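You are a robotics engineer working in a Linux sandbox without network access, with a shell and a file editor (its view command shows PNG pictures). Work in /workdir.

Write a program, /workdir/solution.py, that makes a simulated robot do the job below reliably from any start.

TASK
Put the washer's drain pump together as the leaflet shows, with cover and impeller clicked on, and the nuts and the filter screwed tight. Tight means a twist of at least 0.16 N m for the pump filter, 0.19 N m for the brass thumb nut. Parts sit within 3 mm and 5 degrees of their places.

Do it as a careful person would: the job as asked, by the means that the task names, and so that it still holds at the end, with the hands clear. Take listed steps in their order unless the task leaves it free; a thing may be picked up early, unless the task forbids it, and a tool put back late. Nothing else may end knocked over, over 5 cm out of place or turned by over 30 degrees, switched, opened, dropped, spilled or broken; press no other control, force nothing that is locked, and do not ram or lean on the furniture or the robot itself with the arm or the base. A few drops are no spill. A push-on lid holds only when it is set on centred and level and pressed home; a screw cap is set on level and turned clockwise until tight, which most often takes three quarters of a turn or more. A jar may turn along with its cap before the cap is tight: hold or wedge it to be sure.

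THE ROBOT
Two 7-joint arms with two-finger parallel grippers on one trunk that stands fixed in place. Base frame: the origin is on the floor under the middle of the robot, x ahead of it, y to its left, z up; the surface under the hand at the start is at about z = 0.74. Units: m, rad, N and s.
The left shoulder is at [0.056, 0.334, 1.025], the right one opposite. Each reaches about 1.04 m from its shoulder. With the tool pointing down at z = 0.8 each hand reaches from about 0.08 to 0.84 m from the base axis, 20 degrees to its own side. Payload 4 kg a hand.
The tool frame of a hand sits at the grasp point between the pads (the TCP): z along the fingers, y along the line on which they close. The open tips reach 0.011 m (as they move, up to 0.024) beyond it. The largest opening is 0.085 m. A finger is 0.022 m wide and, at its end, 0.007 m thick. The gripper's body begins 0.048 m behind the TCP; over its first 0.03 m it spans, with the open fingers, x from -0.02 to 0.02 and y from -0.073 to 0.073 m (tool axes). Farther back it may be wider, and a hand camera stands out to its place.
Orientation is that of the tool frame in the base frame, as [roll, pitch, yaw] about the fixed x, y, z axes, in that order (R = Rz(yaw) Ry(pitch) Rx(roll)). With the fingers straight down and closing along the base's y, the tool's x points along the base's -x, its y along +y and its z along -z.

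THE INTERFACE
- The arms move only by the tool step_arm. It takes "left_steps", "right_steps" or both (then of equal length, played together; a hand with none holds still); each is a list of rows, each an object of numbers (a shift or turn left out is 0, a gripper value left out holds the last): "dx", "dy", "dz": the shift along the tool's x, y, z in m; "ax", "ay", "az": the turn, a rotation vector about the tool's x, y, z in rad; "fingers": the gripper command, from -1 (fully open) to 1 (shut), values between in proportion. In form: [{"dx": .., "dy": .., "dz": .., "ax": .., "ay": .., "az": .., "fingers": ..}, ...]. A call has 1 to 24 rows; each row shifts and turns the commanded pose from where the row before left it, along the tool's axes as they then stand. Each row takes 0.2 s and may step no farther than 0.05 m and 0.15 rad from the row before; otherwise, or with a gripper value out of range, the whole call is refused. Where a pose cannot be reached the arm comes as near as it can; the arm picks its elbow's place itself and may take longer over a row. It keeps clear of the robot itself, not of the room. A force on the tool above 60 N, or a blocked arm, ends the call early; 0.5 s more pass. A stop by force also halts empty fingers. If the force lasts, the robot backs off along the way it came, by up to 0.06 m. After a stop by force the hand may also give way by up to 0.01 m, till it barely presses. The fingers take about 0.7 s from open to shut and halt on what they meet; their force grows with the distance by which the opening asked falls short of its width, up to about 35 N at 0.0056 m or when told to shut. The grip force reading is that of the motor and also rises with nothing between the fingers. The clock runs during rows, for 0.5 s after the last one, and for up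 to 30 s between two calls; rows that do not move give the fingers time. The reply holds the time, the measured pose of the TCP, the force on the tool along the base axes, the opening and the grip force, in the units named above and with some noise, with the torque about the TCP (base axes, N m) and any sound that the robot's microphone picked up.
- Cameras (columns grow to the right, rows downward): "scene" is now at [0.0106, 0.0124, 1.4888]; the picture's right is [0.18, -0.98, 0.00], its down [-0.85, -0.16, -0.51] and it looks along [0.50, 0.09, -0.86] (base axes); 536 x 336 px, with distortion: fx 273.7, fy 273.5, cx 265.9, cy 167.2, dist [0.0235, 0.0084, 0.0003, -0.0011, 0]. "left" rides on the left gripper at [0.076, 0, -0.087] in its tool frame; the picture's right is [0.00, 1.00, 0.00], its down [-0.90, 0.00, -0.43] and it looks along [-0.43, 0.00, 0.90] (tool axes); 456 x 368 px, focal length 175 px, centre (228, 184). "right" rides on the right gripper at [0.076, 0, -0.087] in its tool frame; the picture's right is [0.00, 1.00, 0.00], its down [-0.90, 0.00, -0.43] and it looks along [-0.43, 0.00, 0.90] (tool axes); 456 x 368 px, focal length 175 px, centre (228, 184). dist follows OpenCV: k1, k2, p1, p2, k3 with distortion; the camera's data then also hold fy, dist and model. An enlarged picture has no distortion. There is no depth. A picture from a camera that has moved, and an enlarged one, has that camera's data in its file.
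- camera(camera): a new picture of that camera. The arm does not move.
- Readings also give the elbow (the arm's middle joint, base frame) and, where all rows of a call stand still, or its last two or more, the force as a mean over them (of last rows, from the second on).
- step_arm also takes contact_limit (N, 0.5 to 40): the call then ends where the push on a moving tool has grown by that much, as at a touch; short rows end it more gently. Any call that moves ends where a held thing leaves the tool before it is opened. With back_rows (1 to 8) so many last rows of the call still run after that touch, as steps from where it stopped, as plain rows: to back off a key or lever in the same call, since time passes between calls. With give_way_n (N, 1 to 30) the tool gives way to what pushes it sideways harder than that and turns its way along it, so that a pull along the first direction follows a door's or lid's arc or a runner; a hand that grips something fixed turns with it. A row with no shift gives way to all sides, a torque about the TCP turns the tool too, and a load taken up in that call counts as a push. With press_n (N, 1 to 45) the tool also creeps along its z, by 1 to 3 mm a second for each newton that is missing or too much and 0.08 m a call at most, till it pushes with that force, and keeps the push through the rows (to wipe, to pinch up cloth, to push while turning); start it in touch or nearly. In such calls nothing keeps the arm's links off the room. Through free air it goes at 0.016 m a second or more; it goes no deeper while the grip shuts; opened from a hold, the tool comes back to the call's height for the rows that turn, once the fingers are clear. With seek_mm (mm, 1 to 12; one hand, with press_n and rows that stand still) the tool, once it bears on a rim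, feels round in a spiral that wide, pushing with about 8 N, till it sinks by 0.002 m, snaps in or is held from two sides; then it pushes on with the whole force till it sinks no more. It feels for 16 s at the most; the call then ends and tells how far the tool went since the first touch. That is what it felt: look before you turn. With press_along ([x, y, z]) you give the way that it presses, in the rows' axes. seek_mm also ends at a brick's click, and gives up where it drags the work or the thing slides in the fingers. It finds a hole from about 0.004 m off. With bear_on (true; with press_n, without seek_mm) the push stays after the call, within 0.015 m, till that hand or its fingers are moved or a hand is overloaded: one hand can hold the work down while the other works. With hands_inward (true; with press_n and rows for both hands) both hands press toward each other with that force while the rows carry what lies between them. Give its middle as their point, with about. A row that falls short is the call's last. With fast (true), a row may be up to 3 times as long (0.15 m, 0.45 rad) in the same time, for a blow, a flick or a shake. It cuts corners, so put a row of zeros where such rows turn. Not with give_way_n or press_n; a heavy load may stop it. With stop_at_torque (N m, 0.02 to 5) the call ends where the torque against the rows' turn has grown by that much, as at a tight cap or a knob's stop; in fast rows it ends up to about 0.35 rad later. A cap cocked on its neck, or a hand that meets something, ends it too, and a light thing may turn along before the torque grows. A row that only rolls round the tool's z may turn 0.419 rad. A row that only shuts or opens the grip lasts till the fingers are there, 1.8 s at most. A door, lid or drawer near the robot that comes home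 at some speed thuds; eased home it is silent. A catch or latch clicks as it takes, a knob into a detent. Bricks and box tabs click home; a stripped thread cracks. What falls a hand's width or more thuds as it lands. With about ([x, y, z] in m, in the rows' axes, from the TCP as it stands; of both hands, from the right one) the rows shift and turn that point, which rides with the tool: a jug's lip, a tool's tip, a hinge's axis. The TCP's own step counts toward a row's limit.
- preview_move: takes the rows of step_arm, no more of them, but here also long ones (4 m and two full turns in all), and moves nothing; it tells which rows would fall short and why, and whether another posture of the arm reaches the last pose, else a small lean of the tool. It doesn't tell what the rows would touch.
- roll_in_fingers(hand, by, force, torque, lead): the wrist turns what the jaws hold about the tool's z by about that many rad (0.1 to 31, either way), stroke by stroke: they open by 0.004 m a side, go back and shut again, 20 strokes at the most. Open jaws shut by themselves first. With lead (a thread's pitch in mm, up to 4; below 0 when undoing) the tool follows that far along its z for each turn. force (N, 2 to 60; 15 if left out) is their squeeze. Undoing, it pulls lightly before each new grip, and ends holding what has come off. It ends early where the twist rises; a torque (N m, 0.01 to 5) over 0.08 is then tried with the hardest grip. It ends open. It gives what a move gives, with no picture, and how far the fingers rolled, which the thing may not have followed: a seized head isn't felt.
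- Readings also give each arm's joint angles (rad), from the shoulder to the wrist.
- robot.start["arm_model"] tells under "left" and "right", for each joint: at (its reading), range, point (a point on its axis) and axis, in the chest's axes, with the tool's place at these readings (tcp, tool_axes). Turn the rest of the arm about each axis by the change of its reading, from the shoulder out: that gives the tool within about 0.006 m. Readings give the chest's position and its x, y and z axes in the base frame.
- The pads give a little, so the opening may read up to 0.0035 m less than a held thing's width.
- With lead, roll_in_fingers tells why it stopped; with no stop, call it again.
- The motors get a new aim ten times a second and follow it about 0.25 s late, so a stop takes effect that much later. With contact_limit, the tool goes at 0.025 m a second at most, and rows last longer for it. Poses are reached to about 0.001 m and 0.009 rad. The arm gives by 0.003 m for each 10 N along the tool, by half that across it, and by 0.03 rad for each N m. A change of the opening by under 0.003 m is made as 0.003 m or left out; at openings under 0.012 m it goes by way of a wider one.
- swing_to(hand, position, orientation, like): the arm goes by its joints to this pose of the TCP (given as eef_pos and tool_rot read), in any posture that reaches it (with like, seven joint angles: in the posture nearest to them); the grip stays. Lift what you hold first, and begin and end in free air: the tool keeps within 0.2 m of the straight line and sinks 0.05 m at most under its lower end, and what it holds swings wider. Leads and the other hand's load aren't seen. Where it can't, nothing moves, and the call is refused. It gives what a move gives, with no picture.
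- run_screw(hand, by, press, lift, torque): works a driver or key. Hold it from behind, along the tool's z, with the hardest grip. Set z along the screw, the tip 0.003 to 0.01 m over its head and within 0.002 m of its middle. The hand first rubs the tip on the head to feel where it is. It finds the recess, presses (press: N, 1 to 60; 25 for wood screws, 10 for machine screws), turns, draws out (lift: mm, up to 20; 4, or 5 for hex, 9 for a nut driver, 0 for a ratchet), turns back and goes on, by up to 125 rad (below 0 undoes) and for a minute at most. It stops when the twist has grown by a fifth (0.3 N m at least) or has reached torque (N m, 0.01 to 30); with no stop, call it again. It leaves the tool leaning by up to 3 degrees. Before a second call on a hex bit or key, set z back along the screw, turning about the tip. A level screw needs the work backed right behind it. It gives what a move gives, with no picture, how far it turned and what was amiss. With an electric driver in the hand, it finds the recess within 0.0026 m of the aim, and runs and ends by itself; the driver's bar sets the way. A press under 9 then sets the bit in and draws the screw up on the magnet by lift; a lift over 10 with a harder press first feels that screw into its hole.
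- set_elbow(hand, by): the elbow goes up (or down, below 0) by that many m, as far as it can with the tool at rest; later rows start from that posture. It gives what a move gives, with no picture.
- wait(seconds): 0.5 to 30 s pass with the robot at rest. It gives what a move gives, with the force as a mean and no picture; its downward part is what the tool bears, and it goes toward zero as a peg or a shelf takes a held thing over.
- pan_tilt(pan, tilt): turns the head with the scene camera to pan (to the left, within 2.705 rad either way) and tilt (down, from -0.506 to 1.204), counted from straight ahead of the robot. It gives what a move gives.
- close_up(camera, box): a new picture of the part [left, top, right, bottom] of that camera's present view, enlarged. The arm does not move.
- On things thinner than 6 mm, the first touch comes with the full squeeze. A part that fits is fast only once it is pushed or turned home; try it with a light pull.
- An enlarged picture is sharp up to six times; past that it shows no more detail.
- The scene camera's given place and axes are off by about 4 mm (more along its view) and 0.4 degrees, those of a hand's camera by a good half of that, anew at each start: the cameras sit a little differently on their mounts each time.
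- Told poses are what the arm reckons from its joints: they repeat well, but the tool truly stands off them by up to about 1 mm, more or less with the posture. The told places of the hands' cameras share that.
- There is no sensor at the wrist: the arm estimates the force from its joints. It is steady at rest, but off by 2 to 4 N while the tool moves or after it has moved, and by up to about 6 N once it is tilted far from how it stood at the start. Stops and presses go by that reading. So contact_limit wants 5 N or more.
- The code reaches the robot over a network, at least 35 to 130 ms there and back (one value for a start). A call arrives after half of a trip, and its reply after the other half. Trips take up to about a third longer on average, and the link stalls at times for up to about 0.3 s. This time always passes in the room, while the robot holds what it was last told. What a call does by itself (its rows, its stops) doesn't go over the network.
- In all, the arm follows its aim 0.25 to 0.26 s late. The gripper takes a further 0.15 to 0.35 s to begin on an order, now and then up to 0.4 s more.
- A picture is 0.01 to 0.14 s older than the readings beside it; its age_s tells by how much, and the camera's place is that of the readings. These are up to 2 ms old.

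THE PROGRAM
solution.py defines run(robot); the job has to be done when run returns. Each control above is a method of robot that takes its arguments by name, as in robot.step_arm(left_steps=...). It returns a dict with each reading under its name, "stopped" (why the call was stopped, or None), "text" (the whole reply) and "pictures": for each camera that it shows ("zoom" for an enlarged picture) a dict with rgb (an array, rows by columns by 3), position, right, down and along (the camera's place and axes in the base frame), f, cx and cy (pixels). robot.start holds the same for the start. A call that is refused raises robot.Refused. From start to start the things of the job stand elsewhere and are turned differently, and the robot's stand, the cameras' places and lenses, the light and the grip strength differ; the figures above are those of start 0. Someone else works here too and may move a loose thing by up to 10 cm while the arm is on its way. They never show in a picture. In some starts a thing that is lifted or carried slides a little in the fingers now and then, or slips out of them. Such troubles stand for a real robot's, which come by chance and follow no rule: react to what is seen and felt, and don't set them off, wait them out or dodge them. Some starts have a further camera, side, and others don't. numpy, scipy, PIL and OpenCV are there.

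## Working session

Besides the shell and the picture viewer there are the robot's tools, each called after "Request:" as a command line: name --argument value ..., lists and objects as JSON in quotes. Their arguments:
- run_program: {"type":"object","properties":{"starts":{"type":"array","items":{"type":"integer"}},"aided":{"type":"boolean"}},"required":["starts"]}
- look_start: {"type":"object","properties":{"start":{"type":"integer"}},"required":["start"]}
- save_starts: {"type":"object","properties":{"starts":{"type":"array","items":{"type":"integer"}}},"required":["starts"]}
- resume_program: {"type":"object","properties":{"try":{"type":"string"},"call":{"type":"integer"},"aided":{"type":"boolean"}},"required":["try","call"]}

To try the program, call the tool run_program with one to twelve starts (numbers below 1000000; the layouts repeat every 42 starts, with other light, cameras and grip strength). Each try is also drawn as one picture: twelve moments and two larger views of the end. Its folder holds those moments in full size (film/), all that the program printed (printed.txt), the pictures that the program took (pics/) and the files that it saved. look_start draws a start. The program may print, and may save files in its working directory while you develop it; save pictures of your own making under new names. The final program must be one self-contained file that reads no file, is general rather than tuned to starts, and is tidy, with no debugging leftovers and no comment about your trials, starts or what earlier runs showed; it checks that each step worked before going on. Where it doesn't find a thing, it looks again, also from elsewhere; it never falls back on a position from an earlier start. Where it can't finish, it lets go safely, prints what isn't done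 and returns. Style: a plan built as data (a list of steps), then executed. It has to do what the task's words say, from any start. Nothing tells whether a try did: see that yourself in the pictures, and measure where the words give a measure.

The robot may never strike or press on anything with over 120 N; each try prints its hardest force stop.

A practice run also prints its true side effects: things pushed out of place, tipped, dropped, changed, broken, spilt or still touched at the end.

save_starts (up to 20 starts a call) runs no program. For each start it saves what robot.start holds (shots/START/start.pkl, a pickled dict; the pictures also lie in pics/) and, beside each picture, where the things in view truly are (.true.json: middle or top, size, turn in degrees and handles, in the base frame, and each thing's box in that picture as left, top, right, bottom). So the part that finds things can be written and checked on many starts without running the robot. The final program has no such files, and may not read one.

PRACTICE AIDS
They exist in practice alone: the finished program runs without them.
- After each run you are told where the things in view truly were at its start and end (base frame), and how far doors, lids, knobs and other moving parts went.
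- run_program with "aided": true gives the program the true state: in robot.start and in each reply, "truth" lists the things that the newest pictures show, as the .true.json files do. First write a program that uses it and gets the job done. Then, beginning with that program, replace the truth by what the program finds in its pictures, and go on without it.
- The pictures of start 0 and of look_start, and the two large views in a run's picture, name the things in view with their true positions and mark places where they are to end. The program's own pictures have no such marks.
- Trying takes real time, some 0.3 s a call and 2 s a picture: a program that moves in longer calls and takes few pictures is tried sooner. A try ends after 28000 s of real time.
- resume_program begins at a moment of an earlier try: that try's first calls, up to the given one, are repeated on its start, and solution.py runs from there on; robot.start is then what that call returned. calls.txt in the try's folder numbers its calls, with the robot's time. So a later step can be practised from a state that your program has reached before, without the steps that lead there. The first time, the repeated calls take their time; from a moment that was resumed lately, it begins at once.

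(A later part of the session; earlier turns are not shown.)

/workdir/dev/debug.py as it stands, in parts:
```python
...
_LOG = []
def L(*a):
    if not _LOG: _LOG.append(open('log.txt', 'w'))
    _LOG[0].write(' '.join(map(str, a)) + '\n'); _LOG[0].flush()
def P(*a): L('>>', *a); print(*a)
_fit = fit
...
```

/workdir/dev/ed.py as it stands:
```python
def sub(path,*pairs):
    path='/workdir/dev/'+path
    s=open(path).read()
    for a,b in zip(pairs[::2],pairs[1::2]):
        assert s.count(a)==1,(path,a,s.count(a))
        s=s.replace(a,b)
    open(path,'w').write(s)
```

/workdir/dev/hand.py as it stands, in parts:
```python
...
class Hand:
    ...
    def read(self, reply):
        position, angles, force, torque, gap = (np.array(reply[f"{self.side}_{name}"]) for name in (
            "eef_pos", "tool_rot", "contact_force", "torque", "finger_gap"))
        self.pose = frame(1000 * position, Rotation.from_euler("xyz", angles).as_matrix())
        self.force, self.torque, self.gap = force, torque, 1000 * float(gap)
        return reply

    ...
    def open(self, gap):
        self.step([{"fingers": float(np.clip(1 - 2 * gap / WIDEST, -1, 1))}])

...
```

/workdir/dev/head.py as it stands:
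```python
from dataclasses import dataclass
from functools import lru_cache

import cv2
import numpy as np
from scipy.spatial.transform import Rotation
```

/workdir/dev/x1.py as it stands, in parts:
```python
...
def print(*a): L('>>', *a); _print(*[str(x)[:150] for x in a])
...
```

```bash
cd /workdir/dev; cat job.py; cat debug.py x1.py build.sh res.sh
```

```text
PLAY = 14.0     # how much wider than a part the fingers open to take it


def yaw(pose):
    return np.arctan2(pose[1, 0], pose[0, 0])


def tilt(pose):
    return np.arccos(np.clip(abs(pose[2, 2]), 0, 1))


def grasps(part):
    """Tool poses that hold a part, with the fingers closing along a level line."""
    width, height, past = part.kind.grip
    if tilt(part.pose) > 0.5:
        headings = np.arctan2(part.pose[1, 2], part.pose[0, 2]) + np.radians([0, 180])
    else:
        headings = yaw(part.pose) + np.radians(part.kind.holds or range(0, 360, 15))
    for lean in np.radians([0, 12, -12, 24, -24, 36, -36]):
        for heading in headings:
            yield (frame(carry(part.pose, height * Z)) @ attitude(heading)
                   @ frame(turn=lean * Y) @ frame((past - 5 * abs(lean) - tip_reach(width)) * Z))


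def ease(bench, hand, part, pose, gap, grip=None):
    """How easy a tool pose is for a hand, the higher the better; None if it won't do."""
    strain = max(hand.strain(pose), hand.strain(bench.above(pose, part, grip)))
    if strain > 1:
        return None
    room = bench.room(pose, gap, part)
    return None if room < 0.5 else min(room, 8) / 4 - 2 * strain ** 3 - 2 * tilt(pose)


def choose(bench, part, goals, play, leaning):
    """The easiest way to bring a part to one of the goals: the hand, its grip and the goal."""
    width, ways = part.kind.grip[0], []
    for hand in bench.hands:
        for pose in grasps(part):
            grip = inv(part.pose) @ pose
            if not leaning and tilt(grip) > 0.05:
                continue
            taking = ease(bench, hand, part, pose, width + PLAY, grip)
            for goal in goals if taking is not None else ():
                placing = ease(bench, hand, part, goal @ grip, width + play, grip)
                if placing is not None:
                    ways.append((taking + placing, hand, grip, goal))
    for _, hand, grip, goal in sorted(ways, key=lambda way: -way[0])[:12]:
        pick = part.pose @ grip
        bench.make_way(hand, pick, goal)
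        if hand.can_pass(*bench.route(hand.pose, pick), *bench.route(pick, goal @ grip, part, grip)):
            return hand, grip, goal
    return None


def take(bench, hand, part, grip):
    """Look at a part from close by and grip it. Returns the tool's pose in the part's frame."""
    kind, width = part.kind, part.kind.grip[0]
    top = part.points()[:, 2].max()
    height = top + 12 - carry(part.pose @ grip, tip_reach(width) * Z)[2]
    hand.open(width + PLAY)
    bench.travel(hand, raised(part.pose @ grip, height))
    view = hand.look(np.concatenate([part.points() + shift for shift in (8 * X, -8 * X, 8 * Y, -8 * Y)]))
    pose = search(kind.solids, [part.pose], level_shifts(8, 1.0), view, 1.0, bench.bodies(part))
    pose, share = fit_level(kind, pose, view, bench.bodies(part))
    if share < 0.6:
        raise Trouble(f"the {kind.name} is not where it was")
    part.pose = pose
    hand.settle(raised(pose @ grip, height))
    if hand.feel(pose @ grip, 8) > 2:
        raise Trouble(f"the fingers met something beside the {kind.name}")
    hand.settle(pose @ grip)
    hand.open(max(0, width - kind.squeeze))
    if abs(hand.gap - width) > min(kind.squeeze + 1, 5) + 2 * (kind is RING):
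        raise Trouble(f"the fingers missed the {kind.name}")
    return inv(pose) @ hand.pose


def relay(bench, part):
    """Put a part down where the hands reach it well."""
    spots = [(x, y) for x in range(380, 521, 35) for y in range(-120, 241, 30)]
    others = np.concatenate([thing.points()[::4, :2] for thing in bench.known(part)])

    def merit(spot):
        free = np.linalg.norm(others - spot, axis=1).min() - part.kind.radius
        return min(free, 50) - 0.1 * np.linalg.norm(np.subtract(spot, (470, 0.5 * bench.body.pose[1, 3])))
    spot = (*max(spots, key=merit), TABLE)
    middle = frame((*-carry(part.pose, part.kind.patch[2] * Z)[:2], -TABLE)) @ part.pose
    goals = [frame(spot, angle * Z) @ middle for angle in np.radians(range(0, 360, 30))]
    way = choose(bench, part, goals, PLAY, True)
    if way is None:
        raise Trouble(f"no hand reaches the {part.kind.name}")
    hand, grip, goal = way
    grip = take(bench, hand, part, grip)
    bench.travel(hand, raised(goal, 15) @ grip, part, grip)
    hand.feel(raised(goal, -3) @ grip, 6)
    part.pose = goal
    hand.open(part.kind.grip[0] + PLAY)
    hand.go(bench.above(hand.pose))


def seats(bench, step):
    folds = step.kind.folds if step.keyed else 24
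    return [bench.body.pose @ frame(step.seat, 2 * np.pi * index / folds * Z) for index in range(folds)]


def sight_pump(bench, hand, *but):
    """Take the pump's place anew from this view, so that the camera's errors cancel."""
    body = bench.body
    view = hand.look(carry(body.pose, [(x, y, z) for x in (-40, 36) for y in (-78, 78) for z in (45, 80)]))
    pose, share = fit(BODY.solids, body.pose, [view], body.pose, [1.5, 1.5, 0.5, 0.002, 0.002, 0.01],
                      bench.bodies(body, *but), 1.5)
    if share > 0.6 and in_sight(BODY, pose, view, bench.bodies(body, *but)) > 0.15:
        body.pose = pose


def aim(bench, hand, part, step, grip):
    """Look at the pump and the held part. Returns the grip and the seat as they are seen."""
    kind = part.kind
    part.pose = hand.pose @ inv(grip)
    sight_pump(bench, hand)
    view = hand.look(np.concatenate([part.points() + shift for shift in (5 * Z, -5 * Z)]))
    pivot = hand.pose @ frame((tip_reach(hand.gap) - kind.grip[2]) * Z)
    shifts = level_shifts(7, 0.7)[:, (0, 2, 1)] @ pivot[:3, :3].T
    pose = search(kind.solids, [part.pose], shifts, view, 0.7, bench.bodies(part))
    part.pose, share = fit(kind.solids, pose, [view], pivot, [3, 0.7, 2, 0.003, 0.003, 0.03], bench.bodies(part), 1.5)
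    if share < 0.5:
        raise Trouble(f"the {kind.name} is not seen in the fingers")
    seat = bench.body.pose @ frame(step.seat)
    turn = yaw(inv(seat) @ part.pose)
    if step.keyed:
        turn -= wrap(turn, 2 * np.pi / kind.folds)
    return inv(part.pose) @ hand.pose, seat @ frame(turn=turn * Z)


def lower(hand, goal):
    """Push a held part down to a pose, feeling round for the way in where it bears too early."""
    for _ in range(3):
        if hand.feel(raised(goal, -2), 8, 3) < 4:
            return True
        hand.press(12, seek_mm=3)
        if hand.pose[2, 3] - goal[2, 3] < 2:
            return True
        goal = frame((*(hand.pose - goal)[:2, 3], 0)) @ goal
    return False


def inspect(bench, hand, part, seat):
    """Look at a part on the pump. Returns how far above the seat it is."""
    part.pose = seat
    view = hand.look(np.concatenate([part.points() + shift for shift in (8 * Z, -3 * Z)]))
    angles = turns(part.kind.folds, 0.1) if part.kind in (IMPELLER, FILTER) else [np.eye(4)]
    pose = search(part.kind.solids, [seat @ turn for turn in angles], np.outer(np.arange(-8, 12, 0.7), Z), view, 0.7,
                  bench.bodies(part))
    part.pose, share = fit(part.kind.solids, pose, [view], pose, [0.5, 0.5, 5, 0.01, 0.01, 0.1], bench.bodies(part), 1.5)
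    if share < 0.5:
        raise Trouble(f"the {part.kind.name} is not seen on its seat")
    return (inv(seat) @ part.pose)[2, 3]


def place(bench, part, step):
    """Bring a part to its seat and let go of it."""
    for _ in range(3):
        way = choose(bench, part, seats(bench, step), 8, part.kind is FILTER)
        if way:
            break
        relay(bench, part)
    else:
        raise Trouble(f"no hand brings the {part.kind.name} to the pump")
    hand, grip, seat = way
    grip = take(bench, hand, part, grip)
    hand.snapped = False
    bench.travel(hand, raised(seat, step.entry + 6) @ grip, part, grip)
    for _ in range(3):
        for _ in range(3):
            grip, seat = aim(bench, hand, part, step, grip)
            hand.settle(raised(seat, step.entry + 4) @ grip)
            if np.linalg.norm((seat - part.pose)[:2, 3]) < 2:
                break
        if lower(hand, raised(seat, step.proud) @ grip):
            break
        hand.lift((raised(seat, step.entry + 6) @ grip - hand.pose)[2, 3])
    else:
        raise Trouble(f"the {part.kind.name} does not go in")
    hand.open(part.kind.grip[0] + 8)
    part.seated = True
    hand.lift(30)
    if abs(inspect(bench, hand, part, seat) - step.proud) > 2.5:
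        raise Trouble(f"the {part.kind.name} does not sit right")
    return hand


def click(bench, hand, part, step):
    """Press on the top of a part with the shut fingers until it snaps home."""
    top = frame((*part.pose[:2, 3], part.points()[:, 2].max() + tip_reach(0)), hand.pose[:3, :3])
    hand.open(0)
    hand.settle(raised(top, 12))
    hand.feel(raised(top, -6), 6, 3)
    for force in (28, 38, 45, 45):
        if hand.snapped:
            break
        hand.press(force)
    hand.lift(30)
    if not hand.snapped:
        raise Trouble(f"the {part.kind.name} did not click")


def screw(bench, hand, part, step):
    """Turn a part clockwise, stroke by stroke, until it takes the torque time after time."""
    thread, centre = step.thread, (bench.body.pose @ frame(step.seat))[:3, 3]

    def holding(heading, height):
        return frame(centre + (height + thread.hold + tip_reach(thread.width)) * Z) @ attitude(heading)
    height, arcs = part.pose[2, 3] - centre[2], []
    for hand in bench.hands:
        for middle in yaw(bench.body.pose) + np.radians(thread.headings):
            eases = [ease(bench, hand, part, holding(middle + share * thread.sweep, height), thread.clear)
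                     for share in (-0.5, 0, 0.5)]
            if None not in eases:
                arcs.append((min(eases), hand, hand.angles(holding(middle, height))[0]))
    if not arcs:
        raise Trouble(f"no hand can turn the {part.kind.name}")
    _, hand, middle = max(arcs, key=lambda arc: arc[0])
    first, last = middle + thread.sweep / 2, middle - thread.sweep / 2
    heading, stalls, turned = yaw(part.pose), 0, 0.0
    start = first - (first - heading) % thread.period
    hand.open(thread.clear)
    bench.travel(hand, holding(start, height + 25))
    hand.feel(holding(start, height), 8)
    while stalls < 3 and turned < 2 * np.pi * (step.proud + 1.5) / thread.pitch:
        start = first - (first - heading) % thread.period
        hand.settle(holding(start, height))
        hand.open(0)
        if abs(hand.gap - thread.width) > 4:
            raise Trouble(f"the fingers missed the {part.kind.name}")
        count = int(min(start - last, np.pi) / thread.rate)
        row = {"az": thread.rate, "dz": thread.pitch * thread.rate / (2000 * np.pi)}
        stopped = hand.step([row] * count, stop_at_torque=thread.torque)["stopped"]
        heading = hand.angles(hand.pose)[0]
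        stalls = stalls + 1 if stopped and start - heading < 0.6 else 0
        turned += start - heading
        height = max(0.0, height - thread.pitch * (start - heading) / (2 * np.pi))
        hand.open(thread.clear)
    hand.lift(30)
    left = inspect(bench, hand, part, frame(centre) @ frame(turn=heading * Z))
    print(part.kind.name, 'stalls', stalls, 'turns', round(turned / 2 / np.pi, 2), 'left', round(left, 1))


@dataclass(frozen=True)
class Thread:
    pitch: float
    torque: float       # at which a stroke ends
    rate: float         # the turn of a row
    width: float        # of what the fingers hold
    hold: float         # the height of the finger tips over the part's underside
    clear: float        # the opening for the way back
    period: float       # after which turn the part offers the same hold
    headings: tuple     # that the middle of the strokes may have, against the pump
    sweep: float        # that the hand has room for


@dataclass(frozen=True)
class Step:
    kind: Kind
    seat: tuple         # in the frame of the pump body
    entry: float        # how far above its seat the part begins to engage
    proud: float = 0.0  # how far above its seat it rests until it is fastened
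    keyed: bool = False
    fasten: object = None
    thread: Thread = None


NUT_THREAD = Thread(1.0, 0.3, 0.13, 24.6, 4.0, 34, 1e-3, (90, -90), np.radians(92))
FILTER_THREAD = Thread(3.0, 0.3, 0.07, 12, 56, 66, np.pi, range(-60, 61, 10), np.radians(230))

PLAN = [
    Step(COVER, (COIL_X, 0, 26), 18, 1, keyed=True, fasten=click),
    Step(ROTOR, (0, 0, 27.7), 36),
    Step(GUIDE, (0, 0, 54), 29),
    Step(IMPELLER, (0, 0, 71), 12, 1, fasten=click),
    Step(RING, (0, 0, 60), 28),
    Step(HOUSING, (0, 0, 69), 21, keyed=True),
    Step(NUT, (0, STUD_Y, 75), 15, 5.5, fasten=screw, thread=NUT_THREAD),
    Step(NUT, (0, -STUD_Y, 75), 15, 5.5, fasten=screw, thread=NUT_THREAD),
    Step(FILTER, (0, 0, 95), 46, 6, fasten=screw, thread=FILTER_THREAD),
]


def recover(bench):
    """Let go, get clear, and forget where the loose things were."""
    for hand in bench.hands:
        if hand.gap < WIDEST - 5:
            hand.open(hand.gap + 12)
        hand.lift(max(1.0, (bench.above(hand.pose) - hand.pose)[2, 3]))
    for thing in bench.things:
        if not thing.seated:
            thing.pose = None


def carry_out(bench, part, step):
    """Do one step of the plan, beginning it anew where it goes wrong."""
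    hand = None
    for _ in range(3):
        try:
            if part.pose is None:
                bench.survey()
            if part.pose is None:
                raise Trouble(f"the {part.kind.name} is nowhere to be seen")
            if not part.seated:
                hand = place(bench, part, step)
            if step.fasten:
                step.fasten(bench, hand, part, step)
            return
        except Trouble as trouble:
            print(f"Once more, as {trouble}.")
            recover(bench)
    raise Trouble(f"the {part.kind.name} could not be fitted")


# ---------------------------------------------------------------- dev only
import pickle, time, base64, sys
np.set_printoptions(precision=1, suppress=True, linewidth=200)
_N = {'calls': 0, 'pic': 0, 't': 0.0}
def _extra(r):
    keys = ('t:', 'left_', 'right_', 'chest', 'head pan')
    return ' | '.join(l for l in r['text'].split('\n') if l and not l.startswith(keys) and 'joints allow' not in l).replace('; the commanded pose now lies on the row\'s line, as far along as the tool got','').replace('the force on the tool changed by as much as was asked','TOUCH').replace('; the commanded pose is now the measured one','')
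class _Robot:
    def __init__(s, robot): s._r = robot; s.start = robot.start; s.Refused = robot.Refused; s.log = open('log.txt', 'w')
    def __getattr__(s, name):
        def call(**k):
            _N['calls'] += 1
            o = {a: b for a, b in k.items() if not a.endswith('_steps')}
            try: r = getattr(s._r, name)(**k)
            except s.Refused as e:
                L(f"#{_N['calls']} {name} REFUSED {e}"); raise
            side = k.get('hand') or ('left' if 'left_steps' in k else 'right' if 'right_steps' in k else None)
            if r.get('t') is not None: _N['t'] = r['t']
            if r.get('truth'): _N['truth'] = r['truth']
            if side and name != 'preview_move':
                rows = k.get(side + '_steps', [])
                p = np.array(r[side + '_eef_pos']) * 1000 - (0, 0, 740)
                R = Rotation.from_euler('xyz', r[side + '_tool_rot']).as_matrix()
                L(f"#{_N['calls']} t{r['t']:.0f} {name[:5]} {side[0]} n{len(rows)} {o or ''} p{p} h{np.degrees(np.arctan2(R[1,0],R[0,0])):.0f} f{np.array(r[side+'_contact_force'])} tz{r[side+'_torque'][2]:.3f} g{r[side+'_finger_gap']*1000:.1f}/{r[side+'_gripper_force']:.0f} {_extra(r)[:260]}")
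            elif name == 'preview_move' and 'every row' not in r['text']: L(f"#{_N['calls']} preview {r['text'][:200]}")
            return r
        return call
_LOG = []
def L(*a):
    if not _LOG: _LOG.append(open('log.txt', 'w'))
    print(*a, file=_LOG[0], flush=True)
def P(*a): L('>>', *a); print(*a)
_fit = fit
def fit(solids, pose, views, pivot, slack, others=(), reach=2.0):
    now, share = _fit(solids, pose, views, pivot, slack, others, reach)
    name = next((k.name.split()[-1] for k in (BODY, COVER, ROTOR, GUIDE, IMPELLER, RING, HOUSING, NUT, FILTER) if k.solids is solids), 'other')
    v = views[0]; _N['pic'] += 1
    d = inv(pivot) @ now @ inv(pose) @ pivot
    L(f"   fit{_N['pic']} {name} share {share:.2f} at {now[:3,3]-(0,0,740)} rot {np.degrees(rotvec(now))} moved {d[:3,3]} {np.degrees(rotvec(d))}")
    im = cv2.resize(v.rgb.astype(np.uint8), None, fx=1.5, fy=1.5, interpolation=cv2.INTER_CUBIC)
    pts, _, w = seen_edges(solids, now, v, others, max(0.8, 5 / v.scale_at(now[:3, 3])))
    for (a, b), k in zip((v.project(pts) + 0.5) * 1.5 - 0.5, w):
        cv2.circle(im, (int(round(a)), int(round(b))), 1, (255, 0, 255) if k == 1 else (0, 120, 255), -1)
    cv2.imwrite(f"fit{_N['pic']:03d}_{name}.jpg", im[..., ::-1])
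    tool = v.covers[0][1] if v.covers else None
    nm = lambda S: next((k.name.split()[-1] for k in (BODY, COVER, ROTOR, GUIDE, IMPELLER, RING, HOUSING, NUT, FILTER) if k.solids is S), 'other')
    pickle.dump(dict(name=name, start=pose, pose=now, share=share, png=cv2.imencode('.png', v.rgb.astype(np.uint8))[1], cam=v.pose, f=v.f, centre=v.centre, tool=tool,
                     gap=2 * v.covers[0][0][1].low[1] if v.covers else 85, others=[(nm(S), p) for S, p in others], caller=sys._getframe(1).f_code.co_name + '<' + sys._getframe(2).f_code.co_name), open(f"fit{_N['pic']:03d}.pkl", 'wb'))
    return now, share
def dump(bench, tag):
    d = dict(things=[(t.pose, t.seated) for t in bench.things],
             hands=[{k: v for k, v in vars(h).items() if k != 'robot'} for h in bench.hands])
    open(f"state_{tag}.txt", 'w').write(base64.b64encode(pickle.dumps(d)).decode())
    L(f"STATE {tag} after call {_N['calls']}")
def restore(robot, text):
    d = pickle.loads(base64.b64decode(text))
    bench = Bench.__new__(Bench); bench.robot = robot
    bench.body = Thing(BODY, seated=True); bench.things = [bench.body] + [Thing(s.kind) for s in PLAN]
    for t, (p, s) in zip(bench.things, d['things']): t.pose, t.seated = p, s
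    bench.hands = []
    for h in d['hands']:
        H = Hand.__new__(Hand); vars(H).update(h); H.robot = robot; bench.hands.append(H)
    return bench
_print = print
def print(*a): L('>>', *a); _print(*[str(x)[:150] for x in a])
_lower = lower
def lower(hand, goal):
    ok = _lower(hand, goal); L('   lower', ok, (hand.pose - goal)[:3, 3]); return ok
_inspect = inspect
def inspect(bench, hand, part, seat):
    z = _inspect(bench, hand, part, seat); L('   inspect', part.kind.name, round(z, 1), (inv(seat) @ part.pose)[:2, 3]); return z
def run(robot):
    robot = _Robot(robot)
    if 'STATE' in globals():
        bench = restore(robot, STATE)
        for h in bench.hands: h.snapped = False
    else:
        bench = Bench(robot, [s.kind for s in PLAN])
        for hand in bench.hands: bench.wake(hand)
        bench.survey()
        if len(bench.known()) < 10: print('missing', [t.kind.name for t in bench.things if t.pose is None])
        dump(bench, 'survey')
    try:
        for i, (step, part) in enumerate(zip(PLAN, bench.things[1:])):
            if part.seated: continue
            carry_out(bench, part, step)
            dump(bench, f'done{i}')
    except Trouble as e: print('NOT DONE', e)
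    for hand in bench.hands: bench.park(hand)
#!/bin/bash
# build.sh [extra dev files...]  (none: the final program)
cd /workdir/dev
{ cat head.py; for m in vis shapes sight hand bench job; do cat $m.py; printf '\n\n'; done; for f in "$@"; do cat $f; printf '\n\n'; done; } | cat -s | python3 -c "
import sys,re
s=sys.stdin.read().rstrip()+'\n'
s=re.sub(r'\n\n(?=(?:@|def |class ))',r'\n\n\n',s)
print(s,end='')" > ../solution.py
python3 -m py_compile ../solution.py && wc -l ../solution.py
#!/bin/bash
# res.sh RUN TAG XFILE : build a program that starts from a dumped state
cd /workdir; echo "STATE = '$(cat runs/$1/state_$2.txt)'" > dev/_state.py; grep "STATE $2 " runs/$1/log.txt | tail -1; dev/build.sh debug.py _state.py $3
```

```bash
cd /workdir; ls; ls runs; cd dev; python3 - <<'E'
exec(open('/workdir/dev/ed.py').read())
sub('debug.py', "    print(*a, file=_LOG[0], flush=True)", "    _LOG[0].write(' '.join(map(str, a)) + '\\n'); _LOG[0].flush()")
sub('debug.py', "; s.log = open('log.txt', 'w')", "")
E
./build.sh debug.py x1.py; nproc
```

```text
__pycache__
dev
pics
runs
shots
solution.py
start0
001_start0
003_start0
004_start0
005_start0
006_start0
007_start0
008_start0
008_start1
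008_start11
008_start12
008_start14
008_start16
008_start19
008_start2
008_start3
008_start5
008_start8
008_start9
009_start0
010_start1
010_start2
010_start3
010_start4
011_start2
012_start2
013_start2
014_start2
015_start1
015_start2
1187 ../solution.py
2
```

View /workdir/start0/pics/000_scene.png

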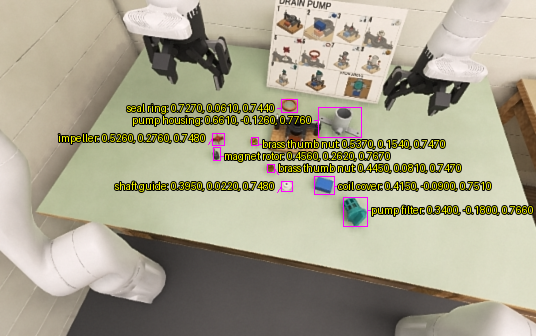

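Request:
run_program --starts '[1,2,3,4]' --aided true

```text
start 1: the program ran to its end; ended at 257 s after 222 calls; force stops 0; side effects: none; picture: runs/016_start1/film.png
truly, at the start (base frame, m): magnet rotor middle [0.403, 0.325, 0.767], turned -40.0 degrees; shaft guide middle [0.483, 0.268, 0.748], turned 151.0 degrees; seal ring middle [0.454, 0.184, 0.744], turned 112.0 degrees; pump housing middle [0.682, -0.103, 0.776], turned 91.0 degrees; coil cover middle [0.411, 0.088, 0.751], turned 120.0 degrees; impeller middle [0.628, 0.233, 0.748], turned -118.0 degrees; pump filter middle [0.457, -0.029, 0.766], turned 54.0 degrees; brass thumb nut middle [0.769, -0.24, 0.747], turned -149.0 degrees; brass thumb nut middle [0.484, 0.099, 0.747], turned 97.0 degrees
truly, at the end (base frame, m): magnet rotor middle [0.6, 0.07, 0.795], turned -36.0 degrees; shaft guide middle [0.6, 0.07, 0.802], turned 137.0 degrees; seal ring middle [0.457, 0.177, 0.744], turned 110.0 degrees; pump housing middle [0.682, -0.103, 0.776], turned 91.0 degrees; coil cover middle [0.544, 0.07, 0.777], turned 90.0 degrees; impeller middle [0.6, 0.07, 0.819], turned -123.0 degrees; pump filter middle [0.457, -0.029, 0.766], turned 54.0 degrees; brass thumb nut middle [0.769, -0.24, 0.747], turned -149.0 degrees; brass thumb nut middle [0.484, 0.099, 0.747], turned 97.0 degrees
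Once more, as the shaft guide does not sit right.
Once more, as the seal ring is not seen in the fingers.
Once more, as the seal ring is not seen in the fingers.
Once more, as the seal ring is not seen in the fingers.
NOT DONE the seal ring could not be fitted

start 2: the program ran to its end; ended at 350 s after 299 calls; force stops 0; side effects: none; picture: runs/016_start2/film.png
truly, at the start (base frame, m): magnet rotor middle [0.615, 0.171, 0.767], turned 29.0 degrees; shaft guide middle [0.762, -0.011, 0.748], turned -157.0 degrees; seal ring middle [0.486, 0.102, 0.744], turned -139.0 degrees; pump housing middle [0.559, -0.31, 0.776], turned -109.0 degrees; coil cover middle [0.735, 0.207, 0.751], turned -115.0 degrees; impeller middle [0.775, 0.07, 0.748], turned 33.0 degrees; pump filter middle [0.51, -0.084, 0.766], turned 54.0 degrees; brass thumb nut middle [0.616, 0.123, 0.747], turned -5.0 degrees; brass thumb nut middle [0.73, -0.172, 0.747], turned -158.0 degrees
truly, at the end (base frame, m): magnet rotor middle [0.65, 0.02, 0.795], turned 44.0 degrees; shaft guide middle [0.65, 0.02, 0.802], turned 17.0 degrees; seal ring middle [0.484, 0.096, 0.744], turned -137.0 degrees; pump housing middle [0.559, -0.31, 0.776], turned -109.0 degrees; coil cover middle [0.594, 0.02, 0.777], turned -90.0 degrees; impeller middle [0.65, 0.02, 0.819], turned -75.0 degrees; pump filter middle [0.51, -0.084, 0.766], turned 54.0 degrees; brass thumb nut middle [0.616, 0.123, 0.747], turned -5.0 degrees; brass thumb nut middle [0.73, -0.172, 0.747], turned -158.0 degrees
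Once more, as the coil cover is not where it was.
Once more, as the shaft guide does not sit right.
Once more, as the seal ring is not seen in the fingers.
Once more, as the seal ring is not seen in the fingers.
Once more, as the seal ring is not seen in the fingers.
NOT DONE the seal ring could not be fitted

start 3: the program ran to its end; ended at 213 s after 208 calls; force stops 0; side effects: none; picture: runs/016_start3/film.png
truly, at the start (base frame, m): magnet rotor middle [0.425, -0.079, 0.767], turned -108.0 degrees; shaft guide middle [0.348, 0.176, 0.748], turned -26.0 degrees; seal ring middle [0.65, 0.253, 0.744], turned 101.0 degrees; pump housing middle [0.643, -0.211, 0.776], turned -83.0 degrees; coil cover middle [0.624, 0.365, 0.751], turned 136.0 degrees; impeller middle [0.713, 0.078, 0.748], turned -163.0 degrees; pump filter middle [0.453, -0.238, 0.766], turned -147.0 degrees; brass thumb nut middle [0.674, -0.01, 0.747], turned 115.0 degrees; brass thumb nut middle [0.434, 0.026, 0.747], turned -147.0 degrees
truly, at the end (base frame, m): magnet rotor middle [0.602, 0.029, 0.814], turned -141.0 degrees; shaft guide middle [0.348, 0.176, 0.748], turned -26.0 degrees; seal ring middle [0.65, 0.253, 0.744], turned 101.0 degrees; pump housing middle [0.643, -0.211, 0.776], turned -83.0 degrees; coil cover middle [0.544, 0.02, 0.777], turned 90.0 degrees; impeller middle [0.713, 0.078, 0.748], turned -163.0 degrees; pump filter middle [0.453, -0.238, 0.766], turned -147.0 degrees; brass thumb nut middle [0.674, -0.01, 0.747], turned 115.0 degrees; brass thumb nut middle [0.434, 0.026, 0.747], turned -147.0 degrees
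Once more, as the magnet rotor is not seen in the fingers.
Once more, as the magnet rotor is nowhere to be seen.
Once more, as the magnet rotor is nowhere to be seen.
NOT DONE the magnet rotor could not be fitted

start 4: the program ran to its end; ended at 298 s after 257 calls; force stops 0; side effects: none; picture: runs/016_start4/film.png
truly, at the start (base frame, m): magnet rotor middle [0.682, 0.372, 0.767], turned 120.0 degrees; shaft guide middle [0.684, -0.019, 0.748], turned -16.0 degrees; seal ring middle [0.716, 0.259, 0.744], turned 40.0 degrees; pump housing middle [0.641, -0.147, 0.776], turned -96.0 degrees; coil cover middle [0.457, 0.075, 0.751], turned 127.0 degrees; impeller middle [0.501, 0.2, 0.748], turned -134.0 degrees; pump filter middle [0.502, -0.184, 0.766], turned 174.0 degrees; brass thumb nut middle [0.713, 0.142, 0.747], turned 151.0 degrees; brass thumb nut middle [0.56, 0.192, 0.747], turned -150.0 degrees
truly, at the end (base frame, m): magnet rotor middle [0.6, 0.07, 0.795], turned 169.0 degrees; shaft guide middle [0.6, 0.07, 0.802], turned -87.0 degrees; seal ring middle [0.717, 0.261, 0.744], turned 39.0 degrees; pump housing middle [0.641, -0.147, 0.776], turned -96.0 degrees; coil cover middle [0.544, 0.07, 0.777], turned 90.0 degrees; impeller middle [0.6, 0.07, 0.819], turned 169.0 degrees; pump filter middle [0.502, -0.184, 0.766], turned 174.0 degrees; brass thumb nut middle [0.713, 0.142, 0.747], turned 151.0 degrees; brass thumb nut middle [0.56, 0.192, 0.747], turned -150.0 degrees
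Once more, as the coil cover is not where it was.
Once more, as the fingers missed the seal ring.
Once more, as the seal ring is not where it was.
Once more, as the seal ring is not where it was.
NOT DONE the seal ring could not be fitted
```

```bash
cd /workdir/runs; grep -n "STATE done3" 016_start1/log.txt; awk '/STATE done3/{f=1} f' 016_start1/log.txt | cut -c1-230 | head -30; echo; awk '/STATE done3/{f=1} f' 016_start4/log.txt | cut -c1-230 | head -40; grep -h "inspect" 016_*/log.txt
```

```text
138:STATE done3 after call 140
STATE done3 after call 140
#142 t171 step_ l n1  p[603.1  68.7 141.2] h16 f[-0.3  0.1 -0.3] tz-0.130 g72.4/0 
#143 t173 step_ l n8  p[455.7 185.2  38.7] h-0 f[ 0.4  0.1 -0.8] tz-0.090 g72.4/0 
   fit43 ring share 0.99 at [455.  184.6   0.2] rot [0. 0. 0.] moved [ 0.6 -0.1  0.4] [ 0.  0. -0.]
#145 t174 step_ l n1  p[456.  183.9  39. ] h0 f[ 0.4  0.3 -1.3] tz-0.090 g72.4/0 
#146 t175 step_ l n1  p[454.8 184.9  39. ] h0 f[ 0.5  0.1 -0.8] tz-0.020 g72.4/0 
#147 t177 step_ l n5 {'contact_limit': 8} p[455.1 184.6  21.8] h0 f[0.7 0.3 0.5] tz0.030 g72.4/0 
#148 t178 step_ l n1  p[455.1 184.6  21.8] h-0 f[0.7 0.2 0.6] tz0.020 g72.4/0 
#149 t179 step_ l n1  p[455.1 184.7  21.8] h-0 f[0.7 0.2 0.5] tz0.010 g52.8/1 
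#150 t182 step_ l n14  p[600.5  70.3 117. ] h-60 f[0.1 0.8 0. ] tz-0.070 g52.4/0 
   fit44 body share 0.86 at [600.2  68.6   0.6] rot [ 0.  -0.2 -0.1] moved [-0.8 -2.2  0.1] [-0.1 -0.  -0.1]
   fit45 ring share 0.17 at [602.   67.5  89.5] rot [  0.3   0.1 -60. ] moved [-0.2  0.1  0.3] [-0. -0.  0.]
>> Once more, as the seal ring is not seen in the fingers.
#153 t184 step_ l n1  p[600.3  70.8 117.1] h-60 f[ 0.3  0.2 -0.1] tz-0.100 g64.4/0 
#154 t185 step_ l n1  p[599.6  71.3 133.3] h-60 f[ 0.1  0.3 -0.1] tz-0.140 g64.4/0 
#155 t186 step_ r n1  p[ 380.1 -429.5  261. ] h0 f[ 0.3  1.9 -1.2] tz0.080 g85.2/0 
#156 t188 step_ l n10  p[600.2 220.9 220.1] h0 f[-0.4  0.4 -1. ] tz-0.200 g64.4/0 
#157 t189 step_ l n1  p[600.2 220.7 220. ] h0 f[-0.4  0.4 -1. ] tz-0.210 g85.2/0 
   fit46 housing share 0.28 at [783.  75.   0.] rot [0.  0.  0.7] moved [1. 3. 0.] [0.  0.  0.7]
   fit47 nut share 0.89 at [485.2  99.8   0.4] rot [ 0. -0. -0.] moved [-0.5 -0.8  0.4] [ 0. -0. -0.]
#162 t194 step_ r n9  p[ 599.8 -219.3  219.8] h0 f[-0.3  2.4 -1.4] tz0.000 g85.2/0 
#163 t194 step_ r n1  p[ 599.9 -219.2  220. ] h0 f[-0.1  2.4 -1.3] tz-0.020 g85.2/0 
   fit48 housing share 0.78 at [ 682.8 -102.9    0.2] rot [ 0.1 -0.1  0.6] moved [0.8 0.1 0.2] [ 0.1 -0.1  0.6]
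   fit49 nut share 0.72 at [ 770.5 -239.7    0.2] rot [-0. -0.  0.] moved [0.5 0.3 0.2] [-0. -0.  0.]
#168 t198 step_ l n7  p[399.1 219.7 219.6] h0 f[ 0.7  0.2 -1.4] tz-0.160 g85.2/0 
#169 t199 step_ l n1  p[399.8 219.8 219.8] h0 f[ 0.6  0.2 -1.3] tz-0.160 g85.2/0 
   fit50 filter share 0.91 at [478.2  -1.4  18.9] rot [  84.4   42.6 -102.3] moved [-2.3  1.8 -0.5] [ 0.  -0.   3.5]
   fit51 ring share 0.93 at [454.5 187.2  -0.1] rot [-0.  0.  0.] moved [ 0.5 -0.8 -0.1] [-0.  0.  0.]
#174 t206 step_ r n9  p[ 379.7 -429.5  259.9] h0 f[ 0.1  1.4 -1. ] tz-0.030 g85.2/0 
#176 t207 step_ l n1  p[400.  220.  219.8] h0 f[ 0.8  0.2 -1.3] tz-0.130 g72.4/0 

STATE done3 after call 159
#161 t188 step_ l n1  p[601.8  68.7 140.4] h-59 f[-1.5  0.1  0. ] tz0.020 g72.4/0 
#162 t191 step_ l n14  p[708.9 261.2  37.4] h-0 f[-1.5 -2.4 -0.5] tz0.170 g72.4/0 
   fit53 ring share 0.98 at [715.3 260.9  -0.2] rot [ 0. -0.  0.] moved [-0.4  0.1  0.1] [-0. -0. -0.]
#164 t192 step_ l n1  p[708.1 260.7  36.7] h-0 f[-0.7 -1.  -0.3] tz0.140 g72.4/0 
#165 t193 step_ l n4 {'contact_limit': 8} p[707.2 260.4  20.6] h-0 f[-0.8 -2.6  1.6] tz0.350 g72.4/0 
#166 t194 step_ l n1  p[707.3 260.3  20.8] h-0 f[-0.7 -2.6  1.7] tz0.340 g72.4/0 
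#167 t195 step_ l n1  p[706.9 260.6  20.6] h0 f[-1.6 -3.3 -0.8] tz0.200 g72.4/0 
#168 t196 step_ l n1  p[708.1 260.7  22.1] h0 f[-1.5 -2.3  1.2] tz0.180 g72.4/0 
#169 t197 step_ l n1  p[708.7 260.8  22.8] h0 f[-0.9 -2.9  1.8] tz0.170 g50.3/2 
>> Once more, as the fingers missed the seal ring.
#170 t198 step_ l n1  p[708.1 260.8  21.6] h0 f[-2.2 -1.6  1.9] tz0.280 g62.4/0 
#171 t199 step_ l n3  p[708.  261.2 127.2] h0 f[-1.2 -2.5  0.8] tz0.190 g62.4/0 
#172 t200 step_ r n1  p[ 378.4 -429.   259.8] h-0 f[-0.6 -1.4 -0.2] tz0.050 g37.2/0 
#173 t201 step_ r n1  p[ 378.6 -428.9  261. ] h-0 f[-2.  -1.4 -0.4] tz-0.070 g37.2/0 
#174 t203 step_ l n6  p[599.9 220.4 221.1] h0 f[-1.4  0.   1.3] tz0.040 g62.4/0 
#175 t204 step_ l n1  p[600.  220.6 219.9] h0 f[-1.5 -0.4  2.4] tz0.190 g85.2/0 
   fit54 housing share 0.33 at [783.9  19.3  -0.1] rot [ 0.  -0.1  8.2] moved [-0.1  1.3 -0.1] [ 0.  -0.1 -0.6]
   fit55 filter share 0.92 at [ 503.6 -149.1   19.9] rot [ 60.6  61.5 -73.4] moved [-2.  -7.3  0.5] [0.1 0.  0.9]
   fit56 ring share 0.97 at [715.6 261.2  -0.2] rot [ 0. -0. -0.] moved [-0.4 -0.8 -0.2] [ 0. -0. -0.]
   fit57 nut share 0.77 at [713.  143.4   0.2] rot [ 0.  0. -0.] moved [ 0.4 -0.6  0.2] [ 0.  0. -0.]
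#182 t210 step_ r n9  p[ 600.4 -219.4  219.7] h-0 f[ 0.8 -1.8 -0.8] tz-0.010 g37.2/0 
#183 t212 step_ r n1  p[ 600.3 -219.5  219.8] h-0 f[ 0.7 -1.8 -0.6] tz-0.030 g85.2/0 
   fit58 housing share 0.83 at [ 640.6 -148.2   -0.1] rot [  0.1  -0.  173.9] moved [-0.4 -0.2 -0.1] [ 0.   0.1 -1.8]
   fit59 filter share 0.91 at [ 501.4 -151.2   19.2] rot [ 76.8  21.4 -24.1] moved [-1.8  0.6 -0.2] [ 0.  -0.   1.2]
   fit60 nut share 0.80 at [560.2 190.3  -0. ] rot [-0. -0.  0.] moved [ 0.2  0.  -0. ] [-0. -0.  0.]
#189 t217 step_ l n7  p[399.8 220.4 219.4] h0 f[-1.8 -0.1 -1.5] tz0.060 g85.2/0 
#190 t218 step_ l n1  p[400.3 220.5 219.3] h0 f[-1.8 -0.1 -1.7] tz0.060 g85.2/0 
   fit61 nut share 0.76 at [560.2 193.5   0.1] rot [ 0.  0. -0.] moved [ 0.2 -0.5  0.1] [ 0.  0. -0.]
#194 t221 step_ r n9  p[ 379.7 -430.   260. ] h-0 f[ 1.1 -3.1 -1.3] tz0.130 g85.2/0 
#196 t222 step_ l n1  p[400.3 220.2 219.4] h0 f[-1.2 -2.6 -0.6] tz0.100 g72.4/0 
#197 t225 step_ l n11  p[708.9 260.4  36.9] h-0 f[ 0.3 -1.2  1.4] tz0.280 g72.4/0 
   fit62 ring share 0.98 at [715.6 260.9  -0.2] rot [ 0. -0.  0.] moved [ 0.  -0.3  0. ] [ 0. -0. -0.]
#199 t226 step_ l n1  p[708.6 260.2  36.7] h-0 f[ 0.3 -1.1  1.6] tz0.210 g72.4/0 
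#200 t227 step_ l n1  p[707.7 261.4  36.7] h-0 f[-0.9 -1.7 -0.1] tz0.190 g72.4/0 
#201 t228 step_ l n4 {'contact_limit': 8} p[708.5 261.4  21.7] h-0 f[-1.4  0.3  1. ] tz0.120 g72.4/0 
#202 t229 step_ l n1  p[708.4 261.4  21.8] h-0 f[-1.5  0.3  1. ] tz0.110 g72.4/0 
#203 t230 step_ l n1  p[708.8 260.9  22.5] h0 f[-1.3 -0.6  2.3] tz0.120 g52.9/2 
#204 t236 step_ l n24  p[408.9  29.8  59.8] h0 f[-0.3 -2.5  1.4] tz0.260 g52.4/0 
#205 t237 step_ l n1  p[408.8  29.6  37.3] h0 f[-1.3 -2.2  1.2] tz0.390 g52.4/0 
   inspect coil cover 1.4 [ 0.5 -0.1]
   inspect magnet rotor 0.6 [0.2 0.2]
   inspect shaft guide 2.6 [ 0.1 -0.5]
   inspect impeller 0.8 [-0.2 -1.3]
   inspect coil cover 2.1 [-0.6  0.6]
   inspect magnet rotor 0.8 [ 0.3 -0.4]
   inspect shaft guide 2.5 [ 0.1 -0.1]
   inspect impeller 1.7 [0.8 0.3]
   inspect coil cover 1.5 [ 0.6 -1. ]
   inspect coil cover 1.5 [0.5 0.2]
   inspect magnet rotor 1.2 [-0.1 -0.4]
   inspect shaft guide 2.5 [-0.6  0.4]
   inspect impeller 0.8 [ 0.5 -0.1]
```

```bash
cd /workdir/runs; awk '/STATE done0/{f=1} f' 016_start3/log.txt | cut -c1-230 | head -32; ls 016_start1 | head -80 | tr '\n' ' '
```

```text
STATE done0 after call 59
#61 t74 step_ l n1  p[545.7  19.6  99.8] h-0 f[ 1.4 -1.3 -0.1] tz-0.060 g20.0/0 
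#62 t76 step_ l n8  p[425.8 -78.9  89.8] h-45 f[ 0.9 -0.6 -0.3] tz-0.020 g20.0/0 
   fit23 rotor share 0.89 at [424.5 -78.9  -0. ] rot [0.  0.1 0. ] moved [-0.5  0.  -0.1] [ 0.   0.1 -0. ]
#64 t78 step_ l n1  p[424.5 -79.2  89. ] h-45 f[ 0.6 -0.1 -0.1] tz0.050 g20.0/0 
#65 t80 step_ l n7 {'contact_limit': 8} p[424.1 -78.8  63.7] h-45 f[ 0.5 -2.   1.4] tz0.160 g20.0/0 
#66 t80 step_ l n1  p[424.3 -78.5  64.4] h-45 f[ 0.5 -1.9  1.4] tz0.160 g20.0/0 
#67 t81 step_ l n1  p[424.4 -78.5  64.4] h-45 f[ 0.6 -1.9  1.4] tz0.160 g20.0/0 
#68 t82 step_ l n1  p[424.3 -78.5  64.3] h-45 f[ 0.5 -1.9  1.5] tz0.160 g20.0/0 
#69 t83 step_ l n1  p[424.5 -78.8  64.7] h-45 f[ 1.6 -1.8  0.9] tz0.080 g6.1/29 
#70 t87 step_ l n16  p[601.3  20.8 133.4] h-60 f[ 0.9 -1.1 -0.3] tz0.050 g6.1/29 
   fit24 body share 0.82 at [598.7  19.5  -0.1] rot [0.  0.1 0.1] moved [-1.8 -0.9  0.3] [ 0.  0. -0.]
   fit25 rotor share 0.43 at [601.2  18.6  73.3] rot [ -0.1   0.3 -15.1] moved [-1.   0.9  1.6] [-0.  -0.1  0.2]
>> Once more, as the magnet rotor is not seen in the fingers.
#73 t89 step_ l n1  p[601.   20.8 133.8] h-60 f[ 0.7 -1.   0.1] tz0.060 g17.9/0 
#74 t90 step_ l n1  p[600.7  21.  162.6] h-60 f[ 1.  -1.6 -0.1] tz0.120 g17.9/0 
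#75 t90 step_ r n1  p[ 379.2 -429.7  262.3] h-0 f[-0.7 -0.2 -0.3] tz-0.120 g85.1/0 
#76 t93 step_ l n10  p[600.1 220.4 220.1] h0 f[ 0.3 -1.   0.4] tz-0.090 g17.9/0 
#77 t95 step_ l n1  p[600.2 220.  220. ] h0 f[ 0.2 -1.   0.5] tz-0.090 g85.1/0 
   fit26 ring share 0.90 at [649.1 252.8  -0.6] rot [ 0.  0. -0.] moved [-0.9  0.8 -0.6] [ 0.  0. -0.]
   fit27 impeller share 0.96 at [713.   79.1   0.1] rot [-0.   0.  17.5] moved [-0.6  0.7  0.1] [-0.   0.   2.5]
   fit28 guide share 0.27 at [ 634.2 -148.6    0. ] rot [-0.  0. -0.] moved [ 0.9 -0.6  0. ] [-0.  0. -0.]
   fit29 guide share 0.25 at [793.8 -55.3  -0. ] rot [-0. -0. -0.] moved [-0.7  0.6 -0. ] [-0. -0. -0.]
   fit30 guide share 0.33 at [796.1 -21.3  -0. ] rot [ 0.  0. -0.] moved [-0.4 -0.1 -0. ] [ 0.  0. -0.]
   fit31 nut share 0.86 at [674.1  -9.2   0.3] rot [ 0.  0. -0.] moved [-0.4 -0.7  0.3] [ 0.  0. -0.]
#86 t100 step_ r n9  p[ 600.4 -219.8  219.9] h-0 f[-0.6 -0.7  0.3] tz0.080 g85.1/0 
#87 t100 step_ r n1  p[ 600.3 -220.1  220.1] h-0 f[-0.8 -0.8  0.5] tz0.070 g85.1/0 
   fit32 housing share 0.94 at [ 642.3 -210.5    0.2] rot [-0.   0.   7.5] moved [-1.7  0.5  0.2] [-0.   0.  -1.3]
   fit33 guide share 0.09 at [ 778.1 -163.    -0. ] rot [ 0.  0. -0.] moved [-1.1 -0.1 -0. ] [ 0.  0. -0.]
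   fit34 guide share 0.20 at [791.8  46.9  -0. ] rot [ 0. -0.  0.] moved [-0.5 -0.7 -0. ] [ 0. -0.  0.]
   fit35 guide share 0.12 at [789.    9.6   0. ] rot [ 0.  0. -0.] moved [-1.3  0.2  0. ] [ 0.  0. -0.]
#94 t105 step_ l n7  p[399.5 220.1 219.6] h0 f[ 1.1 -0.4 -0.2] tz-0.050 g85.1/0 
calls.txt film film.png fit001.pkl fit001_other.jpg fit002.pkl fit002_body.jpg fit003.pkl fit003_housing.jpg fit004.pkl fit004_impeller.jpg fit005.pkl fit005_guide.jpg fit006.pkl fit006_guide.jpg fit007.pkl fit007_guide.jpg fit008.pkl fit008_nut.jpg fit009.pkl fit009_other.jpg fit010.pkl fit010_housing.jpg fit011.pkl fit011_guide.jpg fit012.pkl fit012_guide.jpg fit013.pkl fit013_guide.jpg fit014.pkl fit014_nut.jpg fit015.pkl fit015_filter.jpg fit016.pkl fit016_cover.jpg fit017.pkl fit017_ring.jpg fit018.pkl fit018_guide.jpg fit019.pkl fit019_rotor.jpg fit020.pkl fit020_cover.jpg fit021.pkl fit021_body.jpg fit022.pkl fit022_cover.jpg fit023.pkl fit023_cover.jpg fit024.pkl fit024_rotor.jpg fit025.pkl fit025_body.jpg fit026.pkl fit026_rotor.jpg fit027.pkl fit027_rotor.jpg fit028.pkl fit028_guide.jpg fit029.pkl fit029_body.jpg fit030.pkl fit030_guide.jpg fit031.pkl fit031_guide.jpg fit032.pkl fit032_housing.jpg fit033.pkl fit033_impeller.jpg fit034.pkl fit034_nut.jpg fit035.pkl fit035_housing.jpg fit036.pkl fit036_nut.jpg fit037.pkl fit037_filter.jpg fit038.pkl fit038_ring.jpg fit039.pkl 
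```

```bash
cd /workdir; cat dev/mont.py; python3 dev/mont.py /tmp/m.jpg 3 0.7 runs/016_start1/fit043_ring.jpg runs/016_start1/fit044_body.jpg runs/016_start1/fit045_ring.jpg runs/016_start3/fit024_body.jpg runs/016_start3/fit025_rotor.jpg runs/016_start1/fit030_guide.jpg
```

```text
import sys,glob
from PIL import Image, ImageDraw
def mont(files,out,cols=3,scale=1.0):
    ims=[Image.open(f).convert('RGB') for f in files]
    w=int(max(i.width for i in ims)*scale); h=int(max(i.height for i in ims)*scale)
    W=Image.new('RGB',(w*cols,h*((len(ims)+cols-1)//cols)))
    for i,(f,im) in enumerate(zip(files,ims)):
        im=im.resize((int(im.width*scale),int(im.height*scale)),Image.LANCZOS)
        ImageDraw.Draw(im).text((2,2),f.split('/')[-1],fill=(255,0,255))
        W.paste(im,((i%cols)*w,(i//cols)*h))
    W.save(out)
if __name__=='__main__':
    mont(sys.argv[4:],sys.argv[1],int(sys.argv[2]),float(sys.argv[3]))
```

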